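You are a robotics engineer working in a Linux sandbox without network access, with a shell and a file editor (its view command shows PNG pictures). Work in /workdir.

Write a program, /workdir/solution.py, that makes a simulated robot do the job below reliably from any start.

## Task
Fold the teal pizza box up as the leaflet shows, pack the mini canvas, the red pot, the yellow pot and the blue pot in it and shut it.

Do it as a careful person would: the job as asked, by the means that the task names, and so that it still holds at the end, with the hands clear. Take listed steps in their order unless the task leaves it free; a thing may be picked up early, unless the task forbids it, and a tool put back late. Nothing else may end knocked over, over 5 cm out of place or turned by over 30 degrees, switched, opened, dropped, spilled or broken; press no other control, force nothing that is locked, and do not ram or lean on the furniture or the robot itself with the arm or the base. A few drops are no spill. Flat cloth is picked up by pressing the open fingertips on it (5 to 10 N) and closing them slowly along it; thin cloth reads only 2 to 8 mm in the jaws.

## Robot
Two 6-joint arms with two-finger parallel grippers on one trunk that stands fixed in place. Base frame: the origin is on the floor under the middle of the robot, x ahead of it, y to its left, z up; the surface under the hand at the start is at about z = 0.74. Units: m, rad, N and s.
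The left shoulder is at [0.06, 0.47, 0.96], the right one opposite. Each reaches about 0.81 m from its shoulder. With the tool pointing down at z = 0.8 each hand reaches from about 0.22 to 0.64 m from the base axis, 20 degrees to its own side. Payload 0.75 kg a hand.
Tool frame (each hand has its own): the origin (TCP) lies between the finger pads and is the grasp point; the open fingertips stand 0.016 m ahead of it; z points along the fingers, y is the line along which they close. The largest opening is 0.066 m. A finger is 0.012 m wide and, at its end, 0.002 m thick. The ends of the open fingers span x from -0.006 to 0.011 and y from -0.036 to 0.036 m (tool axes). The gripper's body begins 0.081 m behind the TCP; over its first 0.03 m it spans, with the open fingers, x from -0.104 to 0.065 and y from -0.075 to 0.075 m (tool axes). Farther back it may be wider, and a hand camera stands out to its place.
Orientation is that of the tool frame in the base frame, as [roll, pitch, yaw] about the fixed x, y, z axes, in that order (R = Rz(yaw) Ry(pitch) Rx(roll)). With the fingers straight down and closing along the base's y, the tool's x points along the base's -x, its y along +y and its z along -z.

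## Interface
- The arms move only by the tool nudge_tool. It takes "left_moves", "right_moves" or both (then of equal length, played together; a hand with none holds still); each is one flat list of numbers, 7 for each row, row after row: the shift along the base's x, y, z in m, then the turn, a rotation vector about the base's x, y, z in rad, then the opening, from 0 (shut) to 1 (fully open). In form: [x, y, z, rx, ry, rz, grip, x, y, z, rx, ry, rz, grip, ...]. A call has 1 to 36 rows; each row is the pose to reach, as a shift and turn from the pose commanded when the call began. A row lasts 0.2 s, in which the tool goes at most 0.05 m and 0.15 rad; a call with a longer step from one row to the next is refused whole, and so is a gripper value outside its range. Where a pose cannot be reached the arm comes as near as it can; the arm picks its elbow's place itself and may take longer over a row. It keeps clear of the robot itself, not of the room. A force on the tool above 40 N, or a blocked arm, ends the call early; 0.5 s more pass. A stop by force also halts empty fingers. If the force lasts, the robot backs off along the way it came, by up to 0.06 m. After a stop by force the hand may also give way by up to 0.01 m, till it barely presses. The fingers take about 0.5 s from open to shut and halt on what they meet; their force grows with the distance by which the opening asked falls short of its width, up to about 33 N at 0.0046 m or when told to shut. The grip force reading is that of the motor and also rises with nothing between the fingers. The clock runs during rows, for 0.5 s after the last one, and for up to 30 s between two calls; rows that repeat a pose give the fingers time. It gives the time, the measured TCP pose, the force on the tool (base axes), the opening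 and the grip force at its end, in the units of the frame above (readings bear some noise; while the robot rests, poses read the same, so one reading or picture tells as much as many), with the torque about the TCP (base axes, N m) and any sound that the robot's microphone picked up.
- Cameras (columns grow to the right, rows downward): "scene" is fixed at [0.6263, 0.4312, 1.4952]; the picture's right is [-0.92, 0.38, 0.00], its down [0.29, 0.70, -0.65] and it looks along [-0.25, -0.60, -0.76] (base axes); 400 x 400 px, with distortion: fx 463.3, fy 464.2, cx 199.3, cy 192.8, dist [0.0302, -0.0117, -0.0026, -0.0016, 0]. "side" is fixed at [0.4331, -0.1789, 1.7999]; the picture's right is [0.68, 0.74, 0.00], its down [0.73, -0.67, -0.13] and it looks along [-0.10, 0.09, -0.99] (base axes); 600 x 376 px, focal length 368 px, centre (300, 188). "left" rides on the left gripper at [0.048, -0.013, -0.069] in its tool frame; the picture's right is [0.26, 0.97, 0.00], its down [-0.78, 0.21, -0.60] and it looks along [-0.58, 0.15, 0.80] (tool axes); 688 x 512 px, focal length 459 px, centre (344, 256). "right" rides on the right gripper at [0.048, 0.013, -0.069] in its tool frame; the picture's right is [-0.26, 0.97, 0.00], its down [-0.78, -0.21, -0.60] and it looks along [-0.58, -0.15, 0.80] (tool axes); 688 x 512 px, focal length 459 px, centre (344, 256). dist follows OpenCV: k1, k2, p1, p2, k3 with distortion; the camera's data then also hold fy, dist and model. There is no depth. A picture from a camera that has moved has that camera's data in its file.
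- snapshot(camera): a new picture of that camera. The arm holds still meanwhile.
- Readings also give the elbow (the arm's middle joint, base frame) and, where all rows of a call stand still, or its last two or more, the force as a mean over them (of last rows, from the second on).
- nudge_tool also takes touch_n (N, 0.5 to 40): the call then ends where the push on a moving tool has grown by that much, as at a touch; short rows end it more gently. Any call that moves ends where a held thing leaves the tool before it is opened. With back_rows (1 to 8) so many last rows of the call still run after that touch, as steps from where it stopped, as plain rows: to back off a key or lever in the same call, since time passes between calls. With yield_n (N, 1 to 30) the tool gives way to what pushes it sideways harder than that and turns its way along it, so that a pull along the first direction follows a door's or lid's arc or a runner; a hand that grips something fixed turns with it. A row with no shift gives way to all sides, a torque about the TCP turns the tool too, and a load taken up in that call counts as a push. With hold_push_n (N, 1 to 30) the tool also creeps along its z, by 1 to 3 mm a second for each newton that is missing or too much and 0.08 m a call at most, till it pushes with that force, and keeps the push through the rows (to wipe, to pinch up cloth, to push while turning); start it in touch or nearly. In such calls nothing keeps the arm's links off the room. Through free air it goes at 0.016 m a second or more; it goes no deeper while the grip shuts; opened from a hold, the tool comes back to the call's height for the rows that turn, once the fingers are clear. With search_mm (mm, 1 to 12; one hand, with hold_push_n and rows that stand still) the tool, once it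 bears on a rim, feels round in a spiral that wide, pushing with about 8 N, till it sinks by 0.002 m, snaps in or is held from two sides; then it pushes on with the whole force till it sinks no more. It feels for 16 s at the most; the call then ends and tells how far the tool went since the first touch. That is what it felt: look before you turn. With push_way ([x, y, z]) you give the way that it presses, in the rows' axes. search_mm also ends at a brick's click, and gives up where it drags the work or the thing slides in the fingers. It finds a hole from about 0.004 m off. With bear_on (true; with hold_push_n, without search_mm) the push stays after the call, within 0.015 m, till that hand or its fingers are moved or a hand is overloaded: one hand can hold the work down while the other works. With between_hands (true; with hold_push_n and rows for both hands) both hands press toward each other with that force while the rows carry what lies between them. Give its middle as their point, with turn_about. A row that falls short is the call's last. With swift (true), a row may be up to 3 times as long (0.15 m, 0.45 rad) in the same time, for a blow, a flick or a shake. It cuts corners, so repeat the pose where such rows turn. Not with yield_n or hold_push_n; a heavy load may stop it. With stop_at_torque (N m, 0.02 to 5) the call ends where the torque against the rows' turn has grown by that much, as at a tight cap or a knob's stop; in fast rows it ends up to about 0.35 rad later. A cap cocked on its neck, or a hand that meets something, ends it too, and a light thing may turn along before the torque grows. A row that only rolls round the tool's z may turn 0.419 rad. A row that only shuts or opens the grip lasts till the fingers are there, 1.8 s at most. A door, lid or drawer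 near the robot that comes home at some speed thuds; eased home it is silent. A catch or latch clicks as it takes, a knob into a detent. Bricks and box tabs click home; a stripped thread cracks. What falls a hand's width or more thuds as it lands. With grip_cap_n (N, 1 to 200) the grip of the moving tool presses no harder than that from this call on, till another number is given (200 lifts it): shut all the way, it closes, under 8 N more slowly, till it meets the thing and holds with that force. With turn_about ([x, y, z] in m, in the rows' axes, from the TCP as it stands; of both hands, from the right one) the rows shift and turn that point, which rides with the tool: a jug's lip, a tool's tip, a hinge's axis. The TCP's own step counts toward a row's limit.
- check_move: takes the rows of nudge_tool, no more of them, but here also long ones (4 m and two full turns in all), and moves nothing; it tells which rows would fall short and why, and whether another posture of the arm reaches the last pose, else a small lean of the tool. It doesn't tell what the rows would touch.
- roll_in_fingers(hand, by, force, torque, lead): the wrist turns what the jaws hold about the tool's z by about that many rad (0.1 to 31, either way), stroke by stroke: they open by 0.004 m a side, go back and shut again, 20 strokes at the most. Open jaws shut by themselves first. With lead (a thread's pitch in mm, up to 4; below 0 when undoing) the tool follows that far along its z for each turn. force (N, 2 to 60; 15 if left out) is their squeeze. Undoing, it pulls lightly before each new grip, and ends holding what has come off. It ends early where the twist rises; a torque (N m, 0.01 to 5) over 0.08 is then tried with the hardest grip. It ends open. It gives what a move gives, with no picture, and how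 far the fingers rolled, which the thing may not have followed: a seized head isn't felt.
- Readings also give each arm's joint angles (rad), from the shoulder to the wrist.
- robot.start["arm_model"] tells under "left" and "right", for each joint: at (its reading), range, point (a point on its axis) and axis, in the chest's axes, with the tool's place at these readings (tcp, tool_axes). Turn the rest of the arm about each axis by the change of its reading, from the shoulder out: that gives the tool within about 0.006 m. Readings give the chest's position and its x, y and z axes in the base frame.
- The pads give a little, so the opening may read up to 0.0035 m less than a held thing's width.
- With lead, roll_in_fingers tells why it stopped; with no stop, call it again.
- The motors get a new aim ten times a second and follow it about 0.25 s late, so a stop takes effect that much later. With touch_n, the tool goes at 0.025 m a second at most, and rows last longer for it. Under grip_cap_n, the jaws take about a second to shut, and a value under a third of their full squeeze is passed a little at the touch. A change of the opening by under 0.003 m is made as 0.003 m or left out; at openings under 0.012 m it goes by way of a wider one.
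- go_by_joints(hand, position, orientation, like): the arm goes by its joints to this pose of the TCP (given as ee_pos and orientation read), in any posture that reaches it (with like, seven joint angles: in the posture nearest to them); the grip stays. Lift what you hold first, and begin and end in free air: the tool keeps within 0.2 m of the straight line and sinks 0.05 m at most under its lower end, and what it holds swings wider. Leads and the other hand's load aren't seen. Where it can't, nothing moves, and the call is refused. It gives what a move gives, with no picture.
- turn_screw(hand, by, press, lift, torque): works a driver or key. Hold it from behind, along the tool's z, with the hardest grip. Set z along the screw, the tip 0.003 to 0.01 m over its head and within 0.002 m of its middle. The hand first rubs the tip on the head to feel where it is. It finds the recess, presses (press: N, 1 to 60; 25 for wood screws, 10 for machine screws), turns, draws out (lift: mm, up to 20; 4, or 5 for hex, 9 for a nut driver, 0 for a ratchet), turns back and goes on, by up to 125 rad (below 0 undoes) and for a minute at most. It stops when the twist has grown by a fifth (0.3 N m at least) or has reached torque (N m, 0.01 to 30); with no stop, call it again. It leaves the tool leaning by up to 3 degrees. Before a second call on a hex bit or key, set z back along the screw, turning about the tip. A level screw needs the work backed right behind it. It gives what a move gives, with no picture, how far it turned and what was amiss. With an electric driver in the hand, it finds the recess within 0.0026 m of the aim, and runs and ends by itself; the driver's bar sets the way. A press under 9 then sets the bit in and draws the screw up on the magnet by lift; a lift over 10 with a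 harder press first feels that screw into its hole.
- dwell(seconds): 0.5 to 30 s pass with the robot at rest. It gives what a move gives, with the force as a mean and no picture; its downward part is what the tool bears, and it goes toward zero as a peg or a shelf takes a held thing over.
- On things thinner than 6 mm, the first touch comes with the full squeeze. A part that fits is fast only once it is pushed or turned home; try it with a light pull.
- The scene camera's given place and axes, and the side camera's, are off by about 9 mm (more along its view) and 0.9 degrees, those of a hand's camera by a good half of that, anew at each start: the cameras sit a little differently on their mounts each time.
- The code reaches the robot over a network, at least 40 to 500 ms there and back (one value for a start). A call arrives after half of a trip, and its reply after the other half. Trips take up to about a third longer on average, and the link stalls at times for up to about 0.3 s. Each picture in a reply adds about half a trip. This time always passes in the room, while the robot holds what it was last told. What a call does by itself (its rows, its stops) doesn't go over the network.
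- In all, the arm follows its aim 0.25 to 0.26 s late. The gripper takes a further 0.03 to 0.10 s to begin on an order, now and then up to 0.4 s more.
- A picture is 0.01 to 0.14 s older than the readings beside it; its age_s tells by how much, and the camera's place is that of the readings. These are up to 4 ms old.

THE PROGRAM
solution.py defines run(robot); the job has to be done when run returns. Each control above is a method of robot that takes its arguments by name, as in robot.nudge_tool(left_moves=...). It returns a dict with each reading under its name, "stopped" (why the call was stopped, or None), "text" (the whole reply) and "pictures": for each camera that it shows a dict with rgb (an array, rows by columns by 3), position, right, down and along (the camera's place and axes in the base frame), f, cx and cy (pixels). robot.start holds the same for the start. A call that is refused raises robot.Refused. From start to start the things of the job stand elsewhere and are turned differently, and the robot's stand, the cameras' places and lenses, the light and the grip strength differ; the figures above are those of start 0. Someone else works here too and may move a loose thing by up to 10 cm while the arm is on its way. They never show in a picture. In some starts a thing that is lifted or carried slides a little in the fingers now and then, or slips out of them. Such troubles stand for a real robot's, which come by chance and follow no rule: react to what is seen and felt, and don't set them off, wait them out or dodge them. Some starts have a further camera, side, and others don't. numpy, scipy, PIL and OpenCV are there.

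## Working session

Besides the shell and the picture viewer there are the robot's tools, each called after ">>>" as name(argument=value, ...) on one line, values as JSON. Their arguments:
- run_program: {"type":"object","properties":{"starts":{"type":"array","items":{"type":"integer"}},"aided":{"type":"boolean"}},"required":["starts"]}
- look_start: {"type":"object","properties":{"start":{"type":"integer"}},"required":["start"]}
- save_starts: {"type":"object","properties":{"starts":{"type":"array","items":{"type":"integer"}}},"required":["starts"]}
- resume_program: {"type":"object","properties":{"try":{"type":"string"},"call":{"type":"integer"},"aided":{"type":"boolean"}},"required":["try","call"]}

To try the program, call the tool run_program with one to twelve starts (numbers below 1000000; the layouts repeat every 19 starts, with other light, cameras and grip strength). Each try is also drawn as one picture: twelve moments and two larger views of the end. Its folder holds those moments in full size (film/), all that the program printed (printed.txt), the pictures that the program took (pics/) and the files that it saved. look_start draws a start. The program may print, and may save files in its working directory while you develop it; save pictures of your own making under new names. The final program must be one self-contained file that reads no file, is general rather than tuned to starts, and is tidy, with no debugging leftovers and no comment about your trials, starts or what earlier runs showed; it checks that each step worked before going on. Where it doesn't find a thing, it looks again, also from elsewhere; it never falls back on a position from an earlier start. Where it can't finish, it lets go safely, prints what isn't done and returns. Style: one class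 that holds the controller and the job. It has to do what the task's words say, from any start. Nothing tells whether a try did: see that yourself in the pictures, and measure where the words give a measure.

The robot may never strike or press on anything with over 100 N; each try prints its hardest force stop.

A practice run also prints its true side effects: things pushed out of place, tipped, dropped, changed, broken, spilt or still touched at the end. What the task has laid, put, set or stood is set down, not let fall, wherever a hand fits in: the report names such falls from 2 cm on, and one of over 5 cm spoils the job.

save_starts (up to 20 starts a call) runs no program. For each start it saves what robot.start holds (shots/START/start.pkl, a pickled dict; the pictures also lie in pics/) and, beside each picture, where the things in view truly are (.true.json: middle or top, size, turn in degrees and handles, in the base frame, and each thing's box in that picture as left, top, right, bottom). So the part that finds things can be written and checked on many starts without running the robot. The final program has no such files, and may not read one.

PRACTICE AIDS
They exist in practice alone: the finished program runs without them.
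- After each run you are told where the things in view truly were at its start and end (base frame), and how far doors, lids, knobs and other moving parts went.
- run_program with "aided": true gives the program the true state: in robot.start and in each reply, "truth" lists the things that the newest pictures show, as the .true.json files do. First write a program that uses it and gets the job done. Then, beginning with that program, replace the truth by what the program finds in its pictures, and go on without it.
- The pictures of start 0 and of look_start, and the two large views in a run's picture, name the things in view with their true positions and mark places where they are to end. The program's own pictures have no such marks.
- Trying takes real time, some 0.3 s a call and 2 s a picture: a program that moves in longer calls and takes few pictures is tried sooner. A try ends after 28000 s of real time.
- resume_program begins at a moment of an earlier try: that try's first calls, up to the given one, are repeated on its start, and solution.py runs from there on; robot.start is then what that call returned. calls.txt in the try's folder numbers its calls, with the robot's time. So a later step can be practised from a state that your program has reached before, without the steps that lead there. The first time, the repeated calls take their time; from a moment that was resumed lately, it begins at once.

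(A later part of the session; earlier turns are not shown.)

```bash
cd /workdir; cat src/f_fold.py
```

```text
    # --------------------------------------------------------------------------- folding

    def inspect(self, *sights):
        """Look at the box from these sights (hand, x, y, look, height) and work in its frame."""
        views = [self.peer(hand, self.in_room(x, y, 20), self.box_place()[2] + look, height)
                 for hand, x, y, look, height in sights]
        self.track_box(*views)
        self.frame = box_pose(self.mean)
        return views

    def hold(self, hand, x, y, turn, opening=OPEN):
        """Keep the box in place under the fingertips."""
        height = 3.5 + 4.8 * abs(turn[2, 0])
        self.glide(hand, self.at((x, y, 100), turn, opening))
        self.move(hand, self.at((x, y, 12), turn))
        self.settle(hand)
        self.move(hand, self.at((x, y, height + 1), turn, force=-2 * Z),
                  self.at((x, y, height), turn, force=-20 * Z), step=6)
        self.arms[hand].busy = True

    def release(self, hand):
        self.arms[hand].busy = False
        self.rise(hand, 110)

    def clamp(self, hand, aim, name, thickness, force):
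        """Shut the jaws on a panel and make sure that it is between them."""
        self.move(hand, aim._replace(opening=0), wait=4, grip_cap_n=force)
        if not 0.9 < self.width(hand) < thickness + 3:
            raise Setback(f'the {name} is not in the jaws')

    def lift_side(self, name):
        """Work a flat side up: one fingertip stays on the base while the other lifts its edge.

        The edge slips off a fingertip at a steep roll, but the crease keeps a little of every
        lift, so that each grip is deeper than the last, until the jaws can shut on the side.
        """
        hand, outward = 'right', PANELS[name].outward
        inner = outward * (SIDE_HINGE - 7) + Y * (55 - 15 * outward[0])
        level, wide = 9.0, 65.0

        def aim(roll, span, grip=None, push=20, height=4.5, yaw=0):
            turn = spin(Z, yaw) @ tool(-90, roll, bearing(-outward))
            lever = 14 * turn[:3, 2] - np.sign(turn[:3, 1] @ outward) * turn[:3, 1] * span / 2
            torque = np.clip((roll - level - 1.5) / 4, 0, 1) * np.cross(lever, -push * Z)
            return self.finger_at(inner + height * Z, turn, -outward, span, grip and max(grip, 0),
                                  force=-push * Z, torque=torque)

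        def arc(start, end, *spans, **load):
            return [aim(roll, *spans, **load) for roll in np.linspace(start, end, int(abs(end - start) / 5) + 2)[1:]]

        def tipping():
            return self.reading[f'{hand}_torque'] @ self.frame[:3, :3] @ np.cross(Z, outward)

        roll, risen, slips = -1.5, max(self.angle(name), 0), 0
        self.suspicions = [{name: 25}, {name: 50}]
        self.make_room(hand, carry(self.frame, inner))
        self.glide(hand, aim(roll, wide, push=0, height=80))
        self.move(hand, aim(roll, wide, push=0, height=12))
        self.settle(hand)
        self.move(hand, aim(roll, wide, push=2, height=5), aim(roll, wide), step=6)
        while tipping() < 0 and roll < 4:
            roll += 1.5
            self.move(hand, aim(roll, wide))
        while tipping() > -0.15 and roll > -4:
            roll -= 0.7
            self.move(hand, aim(roll, wide))
        level, lifts = roll + 0.4, int(np.interp(risen, (3, 12), (0, 5)))
        for _ in range(16):
            roll, span = max(level + 1.2, -2) if risen > 3 else level, 8.5 + WALL * cos(risen)
            self.move(hand, aim(roll, wide), aim(roll, span, span - 9), wait=2, grip_cap_n=10 if risen < 15 else 15)
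            for _ in range(3):
                if self.squeeze(hand) <= 6:
                    self.move(hand, aim(roll, self.width(hand) - 3, self.width(hand) - 9), wait=2)
            span = self.width(hand)
            inset = span - WALL * cos(risen)
            if lifts and risen < 12 and inset < 3:
                self.move(hand, aim(roll, span, wide), aim(roll, wide), aim(roll, wide, push=0, height=8))
                inner = inner - outward * (6 - inset)
                self.move(hand, aim(roll, wide, push=0, height=8), aim(roll, wide, push=2, height=5), aim(roll, wide))
                continue
            gain = 3 if risen > 24 else 0
            while gain > 2.5 and span >= 8:
                self.move(hand, aim(roll, span - 1, span - 9, yaw=7), aim(roll, span - 3, span - 12, yaw=-7),
                          aim(roll, span - 4, span - 12), turn=8)
                gain, span = span - self.width(hand), self.width(hand)
            if span < 8:
                break
            top = (9, 12, 14, 18, 26, 46)[min(lifts, 5)]
            parts = np.linspace(0, 1, top // 5 + 2)[1:]
            spans = span - 7 * (1 - cos(top)) * parts ** 2
            self.move(hand, *(aim(roll + top * part, now, now - 9) for part, now in zip(parts, spans)), turn=4.6)
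            if self.squeeze(hand) > 3 or (risen > 24 and self.width(hand) < span - 12):
                rest, span = max(risen, 0.57 * (risen + 1.1 * top - 12)), self.width(hand)
                back, risen, lifts = roll + rest - risen + 2.5, rest, lifts + 1
                self.move(hand, *arc(roll + top, back, span, span - 9),
                          *(aim(back, now, push=12) for now in np.linspace(span, wide, 4)[1:]),
                          *arc(back, level + 1, wide))
            else:
                risen, lifts, slips = max(risen - 2, 0), max(lifts - 1, 0), slips + 1
                self.move(hand, *[aim(roll + top, span, wide, push=12)] * 2,
                          *arc(roll + top, roll + 8, span, wide, push=12),
                          aim(roll + 8, wide), *arc(roll + 8, level + 1, wide))
                if slips >= 3 and risen < 3:
                    break
        if span >= 8:
            self.rise(hand, 90)
            return self.expect({name: risen}, 3 + risen / 4)
        level, inner = -5, outward * (SIDE_HINGE - HALF_CARD) + inner * Y
        self.move(hand, *arc(1, 46, 3, 0, push=6))
        self.move(hand, *arc(46, 0, 3, 0, push=4))
        self.move(hand, aim(0, 45, push=0, height=9))
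        self.rise(hand, 90)
        self.expect({name: 62}, 8)
        self.suspicions = []

    def tip_over(self, name):
        """Crease a side that stays flat: hold it down and tip the blank up by the other side."""
        x = PANELS[name].outward[0]
        holder = 'left' if x > 0 else 'right'
        hand = OTHER[holder]

        def aim(tilt, opening=0, lift=0):
            grip = shift((-x * (SIDE_HINGE + 3), 55 * x, 22 + lift)) @ tool(-90 * x, 25, 90 * x)
            return self.at(np.zeros(3), about(x * SIDE_HINGE * X, x * Y, tilt) @ grip, opening)

        self.park(hand)
        self.hold(holder, x * (SIDE_HINGE + 34), -65 * x, tool(90 * x), 0)
        self.glide(hand, aim(0, OPEN, 80))
        self.move(hand, aim(0, OPEN))
        self.clamp(hand, aim(0), 'upright side', 3, 25)
        self.arms[hand].unload = aim(0)
        self.move(hand, aim(9), aim(18), aim(26), step=12)
        self.pause(6)
        self.move(hand, aim(14))
        self.release(holder)
        self.move(hand, aim(7), aim(0), aim(0, OPEN), step=12, wait=1)
        self.arms[hand].unload = None
        self.rise(hand, 110)
        self.expect({name: 12}, 5)

    def set_side(self, name):
        """Push a raised side far over with one finger, so that it springs back to upright.

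        The finger slides toward the crease as it pushes, so that friction holds the blank back.
        """
        hand, outward = 'right', PANELS[name].outward

        def aim(angle, push=0, press=0, room=0):
            along, normal = outward * cos(angle) + Z * sin(angle), Z * cos(angle) - outward * sin(angle)
            reach = np.interp(angle, (65, 100, 152), (38, 43, 37))
            point = (outward * (SIDE_HINGE + (WALL - reach) * max(cos(angle), 0)) + 25 * Y + HALF_CARD * Z
                     + reach * along - (2 + room) * normal)
            return self.finger_at(point, tool(-90), outward, OPEN, force=push * normal - press * Z)

        start = aim(np.clip(self.angle(name) - 7, 45, 70), room=8)
        self.glide(hand, start._replace(pose=shift(70 * Z) @ start.pose))
        self.move(hand, start)
        self.settle(hand)
        self.move(hand, *(aim(angle, np.interp(angle, (65, 110), (0, 3)), np.interp(angle, (127, 152), (0, 7)))
                          for angle in np.linspace(65, 152, 8)), step=15, wait=2)
        self.pause(9)
        self.move(hand, *(aim(angle, np.interp(angle, (85, 125), (0, 3))) for angle in (135, 118, 101, 85)),
                  aim(70, room=5), step=20)
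        self.rise(hand, 100)
        self.expect({name: 87}, 6)
        self.expect({name.replace('side', end): -11 for end in ('front ear', 'back ear')}, 3)

    def fold_sides(self):
        sides = ('left side', 'right side')
        for turn, name in enumerate(sides * 2):
            if self.angle(name) < 45:
                x = PANELS[name].outward[0] * 90
                sights = ('right', x, 40, -135, 150), ('right', x, -30, -90, 90)
                self.slide_blank()
                self.inspect(*sights)
                if turn >= 2 and self.angle(name) < 5 and max(map(self.angle, sides)) > 45:
                    self.tip_over(name)
                    self.disturb(4, 2)
                    self.inspect(*sights)
                self.lift_side(name)
                self.disturb(5, 2)
        self.inspect(('right', 0, 0, -90, 170), ('left', 0, -60, 120, 170))
        if min(map(self.angle, sides)) < 40:
            raise Setback('a side has not come up')
        self.park('right')
        self.hold('left', 0, -172, tool(90, 25, 270))
        for name in sides:
            if self.angle(name) < 82:
                self.set_side(name)
        self.release('left')
        self.disturb(3, 1)
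        self.inspect(('right', 0, 0, -90, 170), ('left', 0, -60, 120, 170))
        if min(map(self.angle, sides)) < 80:
            raise Setback('a side does not stay upright')

    def on_panel(self, name, grip, angles):
        """Where a pose on a panel of the flat blank gets to, with some creases at other angles."""
        state = self.mean.copy()
        for crease, angle in angles.items():
            state[CREASE[crease]] = angle
        return panel_poses(state)[list(PANELS).index(name)] @ grip

    def fold_ear(self, hand, name, leans):
        """Clamp an ear from above and swing it far round, so that it springs back to square."""
        side = PANELS[name].parent
        x, y = PANELS[side].outward[0], PANELS[name].outward[1]

        def aim(angle, opening, lift=0):
            pointing = -x * X * cos(lean) + y * Y * sin(lean)
            grip = jaws((x * (SIDE_HINGE + 32), y * (EAR_HINGE + 42), 0), pointing, y * Z)
            return Aim(shift(lift * Z) @ self.on_panel(name, grip, {side: 90, name: angle}), opening)

        for lean in leans:
            if self.reaches(hand, *(aim(angle, 0).pose for angle in range(0, 151, 25))):
                break
        start = self.angle(name)
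        self.glide(hand, aim(start, 50, 70))
        self.move(hand, aim(start, 50))
        self.settle(hand)
        self.clamp(hand, aim(start, 0), name, 3, 12)
        self.move(hand, *(aim(angle, 0) for angle in np.linspace(start, 150, 16)), turn=8)
        self.pause(7)
        held = self.width(hand) > 0.9
        self.move(hand, *(aim(angle, 0) for angle in np.linspace(150, 96, 7)), turn=8)
        self.move(hand, aim(96, 30), wait=1)
        self.rise(hand, 100)
        self.expect({name: 88 if held else 50}, 4 if held else 25)
        if not held:
            raise Setback(f'the {name} has slipped from the jaws')

    def side_grip(self, opening, tilt=0, lift=0, push=0):
        """The aim at which the right hand holds the blank by its near side, tipped up so far."""
        tipped = about(-SIDE_HINGE * X, -Y, tilt) @ shift((SIDE_HINGE, 30, 18 + lift)) @ tool(90)
        return self.at(np.zeros(3), tipped, opening, force=-push * Z)

    def grab_side(self):
        self.park('left')
        self.glide('right', self.side_grip(45, lift=85))
        self.move('right', self.side_grip(45))
        self.settle('right')
        self.clamp('right', self.side_grip(0), 'right side', 3, 25)
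        self.arms['right'].busy, self.arms['right'].unload = True, self.side_grip(0)

    def drop_side(self):
        self.move('right', self.side_grip(0), self.side_grip(30), wait=1)
        self.arms['right'].unload = None
        self.release('right')

    def fold_front_ears(self):
        for _ in range(3):
            lack = self.box_place() - FOR_FRONT
            if length(lack[:2]) > 10 or abs(wrap(lack[2])) > 3:
                self.grab_side()
                self.frame, self.arms['right'].unload = laid(FOR_FRONT), None
                self.move('right', self.side_grip(0), step=10, turn=2)
                self.settle('right')
                self.mean[PLACE] = FOR_FRONT
                self.disturb(5, 3)
                self.drop_side()
            self.inspect(('right', 0, 60, -120, 140), ('left', -50, -100, 150, 150), ('left', 40, -100, 90, 110))
            if length((self.box_place() - FOR_FRONT)[:2]) < 12 and abs(wrap(self.box_place()[2] - FOR_FRONT[2])) < 4:
                break
        self.park('left')
        self.hold('right', 0, 120, tool(-90, 30, 90))
        for name in ('right front ear', 'left front ear'):
            if self.angle(name) < 78:
                self.fold_ear('left', name, (0, 4, 8, 12))
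        self.release('right')
        self.disturb(3, 1)

    def raise_front_wall(self):
        """Tip the blank by a side, slide a finger under its front and push the wall upright."""
        def finger(reach, angle, lean):
            point = (60, -END_HINGE - reach * cos(angle), HALF_CARD + reach * sin(angle))
            return self.finger_at(point, tool(180, lean, 270), -Y, OPEN)

        self.grab_side()
        self.glide('left', finger(170, 30, 58))
        self.move('left', finger(135, 11.5, 58))
        self.settle('left')
        self.move('right', self.side_grip(0, 9), self.side_grip(0, 18))
        self.move('left', finger(92, 17, 58), grip_cap_n=200)
        self.move('right', self.side_grip(0, 9), self.side_grip(0), self.side_grip(0, push=18))
        self.expect({'front wall': 48}, 6)
        self.suspicions = [{'front wall': 10}]
        self.move('left', *(finger(*way) for way in ((75, 30, 58), (60, 45, 58), (48, 65, 52), (44, 85, 48), (44, 93, 45))),
                  step=12)
        self.pause(4)
        self.move('left', *(finger(*way) for way in ((44, 80, 48), (48, 55, 52), (60, 35, 58), (130, 25, 58))))
        self.drop_side()
        self.expect({'wall top': 1, 'inner wall': 1}, 2)
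        self.disturb(5, 3)

    def curl_front_wall(self):
        """Push the wall top and the inner wall over with one finger, the other backing the wall.

        The finger keeps sliding toward the creases, so that the tabs stay clear of the floor.
        """
        def aim(y, height, lean, opening, push=0, press=0):
            return self.finger_at((0, y, height), tool(180, lean, 270), Y, opening, force=(0, push, -press))

        self.glide('left', aim(-215, 105, 50, 40))
        self.move('left', aim(-195, 58, 50, 40))
        self.suspicions = [{'front wall': 50, 'wall top': top, 'inner wall': inner}
                           for top, inner in ((10, 5), (50, 55))]
        self.expect({'front wall': 90, 'wall top': 75, 'inner wall': 100}, 3)
        for way in ((-150, 72, 50, 50), (-110, 84, 52, 66, 1), (-72, 86, 48, 66, 2.5, 2), (-53, 78, 42, 54, 1.5, 3),
                    (-42, 60, 24, 55, 0.5, 4), (-49, 44, 10, 44, 1, 4), (-58, 30, 0, 35, 1, 3), (-67, 23, 0, 27, 0, 3),
                    (-73, 19, 0, 21, 0, 3)):
            self.move('left', aim(*way), step=12, grip_cap_n=200)

    def latch_front_wall(self):
        """Draw the doubled wall down between the jaws and press on its top till the tabs click."""
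        def aim(y, height, opening, push=0):
            return self.at((0, y, height), tool(180), opening, force=-push * Z)

        def rock(height, lean, push=0):
            return self.finger_at((0, -93, height), tool(180, lean, 270), -Y, self.width('left'), 0, force=-push * Z)

        self.sounds = ''
        for _ in range(3):
            for height in (17, 14, 13, 13, 13, 13):
                self.move('left', rock(height, 0, 11), wait=2, step=5, grip_cap_n=7)
                self.move('left', rock(height, 0), wait=3, grip_cap_n=24)
                if self.width('left') < 13:
                    break
                self.move('left', rock(height, 14), wait=2, turn=4)
                if self.width('left') < 14:
                    break
            if not 6 < self.width('left') < 15:
                raise Setback('the front wall is not in the jaws')
            self.move('left', aim(-87.5, 22, 0), wait=2)
            self.move('left', aim(-87.5, 18, 0, 10), aim(-87.5, 14, 0, 16), aim(-87.5, 11, 0, 16),
                      step=4, wait=2, grip_cap_n=14)
            if self.width('left') < 9.6:
                break
            self.move('left', aim(-87.5, 14, 0), aim(-87.5, 14, 20), aim(-87.5, 25, 20))
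        self.move('left', aim(-87.5, 12, 0), aim(-87.5, 12, 30), wait=2)
        self.move('left', aim(-87.5, 75, 30))
        self.release('right')
        self.move('right', self.at((0, 170, 110), tool(-90, 30, 90)))
        self.move('left', aim(-85.5, 75, 0), aim(-85.5, 62, 0), wait=1)
        self.settle('left')
        self.move('left', aim(-85.5, 54, 0, 3), aim(-85.5, 54, 0, 20), step=4, wait=3)
        self.move('left', aim(-85.5, 56, 0), aim(-85.5, 100, 0))
        self.disturb(3, 1)
        if 'click' not in self.sounds:
            raise Setback('the tabs have not clicked')
        self.suspicions = []
        self.expect({'front wall': 89.5, 'wall top': 89, 'inner wall': 90.5}, 1)
        self.expect({f'{side} {part}': 89.5 for side in SIDE for part in ('side', 'front ear')}, 1)

    def fold_front_wall(self):
        self.inspect(('right', 40, 0, -120, 140), ('left', 20, -120, 140, 150))
        if self.angle('front wall') < 30:
            self.raise_front_wall()
            self.inspect(('right', 0, 0, -120, 160), ('left', 0, -120, 150, 150))
        if self.angle('front wall') < 30:
            raise Setback('the front wall has not come up')
        self.park('left')
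        self.hold('right', 0, 55, tool(-90, 30, 90))
        if self.angle('front wall') < 80:
            self.curl_front_wall()
        else:
            self.glide('left', self.front_grip(50, lift=75))
            self.move('left', self.front_grip(50))
        self.latch_front_wall()

    def front_grip(self, opening, push=0, lift=0):
        """The aim at which the left hand holds the box by its front wall."""
        return self.at((self.front_x, -88, 22 + lift), tool(180), opening, force=-push * Z)

    def grab_front(self, x=0):
        self.front_x = x
        self.glide('left', self.front_grip(40, lift=75))
        self.move('left', self.front_grip(40))
        self.settle('left')
        self.clamp('left', self.front_grip(0), 'front wall', 9, 22)
        self.arms['left'].busy = True
        self.carry_box(self.box_place())

    def tipped(self):
        """How far the left hand has tipped the box up."""
        return np.degrees(np.arcsin(self.frame[2, 1]))

    def lead_box(self, level, tilt):
        """Take it that the left hand brings the box to a level pose, tipped up over its front edge."""
        frame = level @ about(FRONT_EDGE, X, tilt)
        pose = frame @ np.linalg.inv(self.frame) @ box_pose(self.mean)
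        self.frame = frame
        self.mean[BOX] = *pose[:3, 3], np.degrees(np.arcsin(pose[2, 1])), 0, bearing(pose[:3, 0]) % 360
        self.assume(LEVEL, self.mean[LEVEL] if tilt else (TABLE, 0, 0), (4, 2.5, 1) if tilt else (0.3, 0.1, 0.1))
        self.arms['left'].unload = Aim(level @ np.linalg.inv(frame) @ self.front_grip(0).pose)
        return self.front_grip(0, 8)

    def carry_box(self, place, tilt=0):
        """Slide the box to a place by its front wall and tip it up so far."""
        tipped = self.tipped()
        start = self.frame @ about(FRONT_EDGE, X, -tipped)
        aims = [self.lead_box(between(start, laid(place), part), tipped + part * (tilt - tipped))
                for part in (0.25, 0.5, 0.75, 1)]
        self.move('left', *(Aim(aim.pose) for aim in aims), aims[-1], step=12, turn=4)
        self.disturb(4, 1.5 + length(difference(start, laid(place))[0]) / 25)
        if self.width('left') < 5:
            raise Setback('the front wall has slipped from the jaws')

    def drop_front(self):
        self.move('left', self.front_grip(0), self.front_grip(28), wait=1)
        self.arms['left'].unload = None
        self.release('left')

    def fold_back_ears(self):
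        """The left hand holds the front wall off its middle, to leave room for the right one."""
        for _ in range(3):
            self.inspect(('right', 0, 90, -120, 150), ('left', 0, -80, 130, 130))
            ears = [name for name in ('right back ear', 'left back ear') if self.angle(name) < 83]
            if not ears:
                return
            self.grab_front(-28)
            for name in ears:
                self.fold_ear('right', name, (10, 5, 0))
            self.drop_front()
        raise Setback('a back ear does not stay in')

    def lid_angle(self):
        """How far the lid has come up from the table; 180 is shut."""
        return self.angle('back wall') + self.angle('lid')

    def watch_lid(self):
        """Look at the lid from above, while the left hand holds the box."""
        self.park('right')
        target = self.on_panel('lid', shift(250 * Y), {})[:3, 3]
        self.track_box(self.view('scene'), self.peer('right', target, self.box_place()[2] - 150, 170))

    def take_panel(self, name, grip):
        """Bring the right jaws over a panel's edge and shut them on it."""
        aim = Aim(self.on_panel(name, grip, {}), OPEN)
        self.glide('right', aim._replace(pose=aim.pose @ shift(-BACK_OFF * Z)))
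        self.move('right', aim)
        self.settle('right')
        self.clamp('right', aim, name, 3, 25)

    def swing(self, name, grip, crease, top, rest):
        """With a panel in the right jaws, turn a crease far over, let it take a set and let go."""
        def arc(start, end):
            angles = np.linspace(start, end, int(abs(end - start) / 8) + 2)
            return [Aim(self.on_panel(name, grip, {crease: angle})) for angle in angles]

        self.move('right', *arc(self.angle(crease), top), turn=8)
        self.pause(7)
        held = self.width('right') > 0.9
        self.move('right', *arc(top, rest + 8), turn=8)
        self.move('right', Aim(self.goal('right'), 34), wait=1)
        self.move('right', Aim(self.goal('right') @ shift(-BACK_OFF * Z)))
        self.expect({crease: rest}, 5 if held else 25)
        if not held:
            raise Setback(f'the {name} has slipped from the jaws')

    def take_box(self):
        if not self.arms['left'].busy:
            self.inspect(('right', 0, 90, -120, 170), ('left', 0, -80, 130, 130))
            self.grab_front()

    def raise_lid(self):
        """Tip the box up to get hold of the flap, and swing the back wall and the lid upright."""
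        self.take_box()
        self.carry_box(FOR_LID)
        self.carry_box(FOR_LID, np.clip(34 - self.angle('back wall'), 0, 34))
        self.expect({'back wall': self.angle('back wall') - 2, 'lid': -1}, 2)
        self.watch_lid()
        self.take_panel('flap', FLAP_GRIP)
        ways, tipped, angle = {'left': [], 'right': []}, self.tipped(), self.angle('back wall')
        for part in np.linspace(0, 1, 7)[1:]:
            ways['left'].append(self.lead_box(laid(FOR_LID), tipped * (1 - part)))
            self.mean[CREASE['back wall']] = angle + (50 - angle) * part
            ways['right'].append(Aim(self.on_panel('flap', FLAP_GRIP, {})))
        self.move_both(ways, step=15, turn=4)
        self.swing('flap', FLAP_GRIP, 'back wall', 100, 38)
        self.expect({'lid': 0, 'flap': 0}, 4)
        self.watch_lid()
        if self.lid_angle() < 20:
            raise Setback('the lid does not stay up')

    def fold_wings(self):
        """Clamp each wing slantwise from the lid's free end, so that the hand can swing it far over."""
        self.take_box()
        self.carry_box(FOR_LID, np.clip(53 - self.lid_angle(), 0, 30))
        for _ in range(3):
            self.watch_lid()
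            wings = [name for name in ('right wing', 'left wing') if self.angle(name) < 80]
            if not wings:
                return
            for name in wings:
                x = PANELS[name].outward[0]
                grip = jaws((x * (WING_HINGE + 24), 271, 0), -heading(90 - 32 * x), -x * Z)
                self.take_panel(name, grip)
                self.swing(name, grip, name, 152, 86)
                self.expect({'flap': -19}, 8)
        raise Setback('a wing does not stay up')

    def fold_flap(self):
        self.take_box()
        self.carry_box(FOR_LID)
        self.watch_lid()
        self.take_panel('flap', FLAP_GRIP)
        self.swing('flap', FLAP_GRIP, 'flap', 120, 70)
```

```bash
cd /workdir; cat lg.sh; cat jd.py; grep -n "STEP 16" runs/080_start138/log.txt
```

```text
#!/bin/sh
# lg.sh rundir from to [pattern]
grep -v "peer\|rise" runs/$1*/log.txt | awk -v a=$2 -v b=$3 '$1>=a && $1<=b' | grep -E "${4:-.}" | sed -E 's/ (Rs|Ls|Rfe|Lfe)=(8[5-9]|9[0-9])//g; s/ (fw|top|iw)=(8[7-9]|9[0-2])//g; s/ (Rbe|Lbe)=(-[0-9]+|88|89|90)//g; s/   m / /; s/ +/ /g; s/\[ /[/g; s/_front_wall//' | cut -c1-${W:-150}
import sys,pickle,copy,time,glob,traceback
from job import *
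import job,ut
SH={'right side':'Rs','left side':'Ls','right front ear':'Rfe','left front ear':'Lfe','right back ear':'Rbe','left back ear':'Lbe','front wall':'fw','wall top':'top','inner wall':'iw','back wall':'bw','lid':'lid','right wing':'Rw','left wing':'Lw','flap':'flap'}
def tname(n): return n.replace('teal pizza box ','').replace('lid wing','wing').replace('lid flap','flap')
class Dev(PizzaBoxJob):
    def __init__(s,robot,state=None):
        s.t0=time.time(); s.n=0; s.tr={}; s.fresh={}; s.views=[]; s.states={}; s.logf=open('log.txt','w',buffering=1); s.title=''; s.fails=[]
        super().__init__(robot)
        if state:
            S=pickle.load(open(glob.glob(f'/workdir/runs/{state[0]:03d}_start{state[1]}/states.pkl')[0],'rb')); s.__dict__.update(S[state[2]])
        s.upd(robot.start)
    def log(s,*a): print(s.n,*a,file=s.logf)
    def upd(s,r):
        if r.get('truth'): s.fresh={tname(t['name']):t for t in r['truth']}; s.tr.update(s.fresh)
    def call(s,control,**k):
        r=super().call(control,**k); s.n+=1; s.upd(r)
        x=[l[:150] for l in r['text'].split('\n') if 'reach' in l or 'heard' in l or 'short' in l]
        if r.get('stopped') or x: s.log('!!',r.get('stopped'),x)
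        return r
    def tb(s):
        t=s.tr.get('teal pizza box')
        return t and np.r_[np.array(t['centre'][:2])*1000,t['yaw'],t['tilt']]
    def truth(s):
        t=s.tb()
        if t is None: return ''
        return f"| {t[0]:.0f},{t[1]:.0f},{t[2]%360:.0f}"+(f' t{t[3]:.0f}' if t[3]>1 else '')+' '+' '.join(f"{v}={s.tr[k]['now']:.0f}" for k,v in SH.items() if k in s.fresh and abs(s.tr[k]['now'])>1.5)
    def err(s):
        t=s.tb()
        if t is None: return ''
        e=s.box_place()-t[:3]
        return f"e({e[0]:.0f},{e[1]:.0f},{wrap(e[2]):.1f},t{s.mean[BOX][3]-t[3]:.0f}) "+' '.join(f"{v}{s.angle(k)-s.tr[k]['now']:+.0f}" for k,v in SH.items() if k in s.fresh and abs(s.angle(k)-s.tr[k]['now'])>3.5)
    def move_both(s,ways,**k):
        try: super().move_both(ways,**k)
        finally:
            f=sys._getframe(1); f=f.f_back if f.f_code.co_name=='move' else f; I=np.linalg.inv(s.frame); s.keep()
            s.log(f'  m {f.f_code.co_name}:{f.f_lineno}',*(f"{h[0]}{(I@s.tip(h))[:3,3].round().astype(int)} e{(I[:3,:3]@(s.tip(h)-s.goal(h))[:3,3]).round().astype(int)} o{s.width(h):.1f}/{s.squeeze(h):.0f}" for h in SIDE if h in ways or s.arms[h].busy),s.truth())
    def pause(s,t):
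        super().pause(t); s.log(f'  m pause:{sys._getframe(1).f_code.co_name}',s.truth())
    def transfer(s,n,p):
        s.log('  T',n,p.hand,p.way[0][:3,3].round(),p.way[-1][:3,3].round(),f'lean {np.degrees(np.arccos(min(1,-p.way[0][2,2]))):.0f}'); super().transfer(n,p)
    def absorb(s,v):
        r=super().absorb(v); s.log(f'  v {len(s.views)-1} {v.camera} {r:.0f}',s.err()); return r
    def spot(s,v,name,near=None):
        r=super().spot(v,name,near)
        if name in s.tr and (near is not None or r[0]>1): s.log(f'  s {len(s.views)-1} {v.camera} {name} {"near" if near is not None else ""} {r[0]:.1f}',(r[1][:2,3]-np.array(s.tr[name]['centre'][:2])*1000).round())
        return r
    def view(s,camera,reply=None):
        v=super().view(camera,reply); v.n=s.n; p=dict(v.picture)
        s.views.append(dict(camera=camera,jpg=cv2.imencode('.jpg',p.pop('rgb'),[cv2.IMWRITE_JPEG_QUALITY,96])[1],picture=p,joints=getattr(v,'joints',None),opening=getattr(v,'opening',None),truth=copy.deepcopy(s.tr),fresh=list(s.fresh),n=s.n,mean=s.mean.copy(),cov=s.cov.copy(),title=s.title))
        return v
    def keep(s): s.states[s.n]=copy.deepcopy({k:v for k,v in s.__dict__.items() if k not in('robot','views','states','reading','logf','fresh','arms','tr','outlooks','t0')}|dict(arms={h:SimpleNamespace(**dict(vars(a),backdrop=-1.0)) for h,a in s.arms.items()},tr={k:v for k,v in s.tr.items() if k in THINGS or k=='teal pizza box'}))
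    def dump(s): pickle.dump(s.views,open('views.pkl','wb')); pickle.dump(s.states,open('states.pkl','wb'))
    def go(s,first=0,last=99,tries=4,pre=None):
        try:
            for k,(title,step) in list(enumerate(s.steps()))[first:last+1]:
                s.title=title; n=[0]
                def wrapped():
                    n[0]+=1
                    if n[0]>tries: raise KeyboardInterrupt
                    try: (pre if pre and k==first and n[0]==1 else step)()
                    except Setback as e:
                        tb=traceback.extract_tb(e.__traceback__); s.log('SETBACK',e,[f'{f.name}:{f.lineno}' for f in tb[1:] if 'job' in f.filename],s.truth()); s.fails.append(f'{k}:{s.n}:{str(e)[:50]}'); raise
                t=s.attempt(wrapped); s.keep(); s.log(f'STEP {k} {title} t={s.reading["clock"]:.0f} wall={time.time()-s.t0:.0f} cpu={time.process_time():.0f}',s.truth(),s.err())
                if t: print('FAILED',k,end=' '); break
            else:
                for h in SIDE: s.park(h)
        except KeyboardInterrupt: print('FAILED',k,end=' ')
        except Exception: print(traceback.format_exc()[-500:])
        finally: s.dump(); print(s.fails,s.truth())
def load(run,st='*'):
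    V=pickle.load(open(glob.glob(f'/workdir/runs/{run:03d}_start{st}/views.pkl')[0],'rb'))
    for v in V: v['picture']['rgb']=cv2.imdecode(v.pop('jpg'),1)
    return V
class Off(PizzaBoxJob):
    "offline replay"
    def __init__(s):
        class R: start=ut.start(17)
        super().__init__(R)
    def mk(s,d):
        v=SimpleNamespace(camera=d['camera'],picture=d['picture'],teal=tealness(d['picture']['rgb']),card=tealness(d['picture']['rgb'],4),joints=d['joints'],opening=d['opening']); s.mask_robot(v); return v
    def draw(s,v,g=.7):
        im=(255*(v.picture['rgb']/255)**g).astype(np.uint8); pn,e=s.visible_edges(v,s.mean)
        for u in project(v.picture,on_panels(s.panels_in_camera(v,s.mean),pn,e[0])): cv2.circle(im,tuple(np.int32(u*8).tolist()),12,(255,255,0),-1,shift=3)
        if v.camera in SIDE:
            for k in(-1,1): cv2.polylines(im,[np.int32(project(v.picture,carry(s.tip_in_camera(v,s.mean),finger_outline(v.opening,k))))],False,(255,0,255))
        return im
def truebox(T):
    b=ut.boxpose({('teal pizza box '+k if 'teal' not in k else k).replace(' flap',' lid flap'):t for k,t in T.items()}); return np.array([b[0]*1000,b[1]*1000,np.degrees(b[2])])
```

```bash
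cd /workdir; for s in 138 134 141; do echo == $s; n=$(grep "STEP 15" runs/080_start$s/log.txt | cut -d' ' -f1); W=170 ./lg.sh 080_start$s $n $((n+48)) | grep -v " v " | grep -v "glide\|settle" | head -36; done
```

```text
== 138
582 s 78 left blue pot near 13.6 [1. -2.]
582 STEP 15 packing the blue pot t=1056 wall=1903 cpu=26 | 410,22,165 lid=8 Rw=86 flap=70 e(1,-3,0.0,t-0) 
592 grab_front:1761 l[-1 -88 23] e[-1 0 1] o41.1/0 | 410,22,165 lid=8 Rw=86 flap=70
594 clamp:1412 l[1 -88 21] e[1 0 -1] o8.4/22 | 410,19,165 iw=93 lid=8 Rw=86 flap=70
595 carry_box:1787 l[1 -88 20] e[1 0 -2] o8.4/22 | 410,19,165 iw=93 lid=8 Rw=86 flap=70
596 carry_box:1787 l[1 -88 20] e[1 0 -2] o8.4/23 | 389,-9,165 iw=94 lid=8 Rw=86 flap=70
597 drop_front:1793 l[-1 -85 22] e[-1 3 0] o27.6/0 | 389,-9,165 top=86 iw=93 lid=8 Rw=86 flap=70
608 tuck:1942 l[2 -87 54] e[2 -3 0] o0.0/0 | 389,-9,165 top=86 iw=93 lid=8 Rw=86 flap=70
610 tuck:1945 l[2 -86 54] e[2 -2 0] o0.0/1 r[-1 310 45] e[-1 0 1] o66.0/0 | 389,-9,165 lid=8 Lw=88 flap=70
611 tuck:1946 l[1 -86 54] e[1 -2 0] o0.0/0 r[1 18 89] e[1 0 4] o0.6/0 | 389,-9,165 bw=90 lid=64 Rw=87 Lw=87 flap=70
612 tuck:1949 l[0 -107 91] e[0 -2 -1] o0.0/0 | 390,-1,166 bw=90 lid=63 Rw=87 Lw=87 flap=69
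613 tuck:1950 l[2 -66 95] e[2 2 -3] o0.0/1 | 393,4,166 bw=90 lid=57 Rw=87 Lw=87 flap=132
614 tuck:1951 l[3 -72 61] e[3 4 -1] o0.0/0 r[0 9 77] e[0 -4 8] o0.3/0 | 393,4,166 bw=87 lid=74 Rw=87 Lw=88 flap=130
615 tuck:1952 l[0 -141 98] e[0 -1 -2] o0.0/0 | 393,4,166 bw=86 lid=80 Rw=88 Lw=88 flap=75
616 shut:1962 r[0 9 58] e[0 -2 3] o0.0/0 | 392,2,166 bw=87 lid=90 Rw=88 Lw=88 flap=31
617 pause:shut | 392,2,166 bw=87 lid=90 Rw=88 Lw=88 flap=25
618 shut:1964 r[0 11 113] e[0 0 -2] o0.6/0 | 392,2,166 bw=82 lid=60 Rw=87 Lw=88 flap=48
628 SETBACK the lid is not shut ['shut:1969'] | 392,3,166 lid=60 Rw=87 Lw=88 flap=48
629 <lambda>:1978 l[28 -101 169] e[0 1 -1] o65.7/0 | 392,3,166 lid=60 Rw=87 Lw=88 flap=48
630 <lambda>:1979 l[29 -100 213] e[1 2 -1] o65.7/0 | 392,3,166 lid=60 Rw=87 Lw=88 flap=48
== 134
567 s 78 left blue pot near 13.0 [-5. -5.]
567 STEP 15 packing the blue pot t=1255 wall=1983 cpu=25 | 413,26,165 top=79 iw=100 lid=4 Rw=88 flap=69 e(-6,-2,0.1,t-0) top+10 iw-9
577 grab_front:1761 l[0 -87 23] e[0 1 1] o39.7/0 | 413,26,165 top=79 iw=100 lid=4 Rw=88 flap=69
579 clamp:1412 l[4 -90 17] e[4 -2 -5] o8.4/20 | 413,27,165 top=79 iw=101 lid=4 Rw=88 flap=69
580 carry_box:1787 l[3 -89 17] e[3 -1 -5] o8.4/20 | 413,27,165 top=79 iw=101 lid=4 Rw=88 flap=69
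581 carry_box:1787 l[3 -90 16] e[3 -2 -6] o8.4/20 | 399,-6,165 top=79 iw=101 lid=4 Rw=88 flap=69
582 drop_front:1793 l[2 -89 17] e[2 -1 -5] o28.2/0 | 398,-6,165 top=78 iw=101 lid=4 Rw=88 flap=69
593 tuck:1942 l[1 -87 53] e[1 -3 -1] o0.0/23 | 398,-6,165 top=78 iw=101 lid=4 Rw=88 flap=69
595 tuck:1945 l[1 -87 53] e[1 -3 -1] o0.0/23 r[1 310 46] e[1 0 1] o66.0/0 | 398,-6,165 top=78 iw=101 lid=4 Lw=87 flap=69
596 tuck:1946 l[1 -87 53] e[1 -3 -1] o0.0/23 r[1 18 88] e[1 0 3] o0.0/12 | 399,-6,165 top=78 iw=101 bw=90 lid=64 Rw=88 Lw=87 flap=69
597 tuck:1949 l[1 -105 90] e[1 0 -2] o0.0/23 | 398,-1,166 top=78 iw=101 bw=90 lid=64 Rw=88 Lw=87 flap=69
598 tuck:1950 l[2 -67 94] e[2 1 -4] o0.0/22 | 401,4,166 top=78 iw=101 bw=90 lid=59 Rw=88 Lw=87 flap=129
599 tuck:1951 l[4 -73 60] e[4 3 -2] o0.0/23 r[0 8 76] e[0 -5 8] o0.0/12 | 401,4,166 top=78 iw=101 bw=88 lid=75 Rw=88 Lw=87 flap=129
600 tuck:1952 l[0 -141 98] e[0 -1 -2] o0.0/22 | 401,4,166 top=78 iw=101 bw=87 lid=79 Rw=88 Lw=87 flap=92
601 shut:1962 r[2 13 52] e[2 1 -3] o0.0/12 | 400,1,166 top=78 iw=101 bw=89 lid=93 Rw=88 Lw=88
602 pause:shut | 400,1,166 top=78 bw=89 lid=93 Rw=88 Lw=88
603 shut:1964 r[1 11 113] e[1 0 -2] o0.0/12 | 400,1,166 top=78 iw=101 bw=89 lid=93 Lw=88 flap=87
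613 STEP 16 shutting the box t=1356 wall=2127 cpu=29 | 400,1,166 top=78 iw=101 lid=93 Rw=88 Lw=88 flap=87 e(-7,-3,1.1,t-0) top+11 iw-10
== 141
621 s 86 left blue pot near 19.0 [7. -1.]
621 STEP 15 packing the blue pot t=1182 wall=1925 cpu=27 | 405,24,166 top=86 iw=93 lid=5 Rw=87 flap=69 e(6,-1,-0.6,t-0) 
631 grab_front:1761 l[0 -88 22] e[0 0 0] o41.2/0 | 405,24,166 top=86 iw=93 lid=5 Rw=87 flap=69
632 clamp:1412 l[1 -88 20] e[1 0 -2] o8.5/24 | 405,23,166 iw=94 lid=5 Rw=87 flap=69
633 carry_box:1787 l[1 -88 20] e[1 0 -2] o8.5/22 | 405,23,166 iw=94 lid=5 Rw=87 flap=69
634 carry_box:1787 l[1 -89 20] e[1 -1 -2] o8.5/23 | 386,-9,166 iw=94 lid=5 Rw=87 flap=69
635 drop_front:1793 l[1 -87 21] e[1 1 -1] o27.5/0 | 386,-9,166 top=86 iw=93 lid=5 Rw=87 flap=69
646 tuck:1942 l[1 -89 52] e[1 -5 -2] o0.0/12 | 386,-9,166 lid=5 Rw=87 flap=69
648 tuck:1945 l[1 -88 52] e[1 -4 -2] o0.0/13 r[3 310 43] e[3 0 -2] o66.0/0 | 386,-9,166 lid=5 Lw=86 flap=69
649 tuck:1946 l[1 -88 52] e[1 -4 -2] o0.0/12 r[1 17 88] e[1 -1 4] o0.0/11 | 386,-9,166 bw=90 lid=64 Rw=87 Lw=87 flap=69
650 tuck:1949 l[1 -106 87] e[1 -1 -5] o0.0/13 | 387,-5,166 bw=90 lid=64 Rw=87 Lw=87 flap=62
651 tuck:1950 l[1 -66 94] e[1 2 -4] o0.0/13 | 391,3,167 bw=90 lid=56 Rw=87 Lw=87 flap=129
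652 tuck:1951 l[3 -72 61] e[3 4 -1] o0.0/12 r[-1 7 79] e[-1 -6 10] o0.0/11 | 391,3,167 bw=86 lid=75 Rw=87 Lw=87 flap=130
653 tuck:1952 l[3 -139 98] e[3 1 -2] o0.0/13 | 390,3,167 bw=86 lid=80 Rw=88 Lw=88 flap=89
654 shut:1962 r[0 4 72] e[0 -7 17] o0.0/11 | 391,3,167 bw=90 lid=75 Rw=88 Lw=88 flap=94
655 pause:shut | 392,4,167 bw=90 lid=75 Rw=88 Lw=88 flap=94
656 shut:1964 r[4 12 113] e[4 1 -2] o0.0/11 | 391,5,167 bw=81 lid=59 Rw=87 Lw=86 flap=75
666 SETBACK the lid is not shut ['shut:1969'] | 390,7,166 lid=43 Rw=87 flap=75
667 <lambda>:1978 l[29 -94 165] e[0 2 -2] o66.0/0 | 390,7,166 lid=43 Rw=87 flap=75
668 <lambda>:1979 l[29 -94 209] e[0 2 -3] o66.0/0 | 390,7,166 lid=43 Rw=87 Lw=86 flap=75
```

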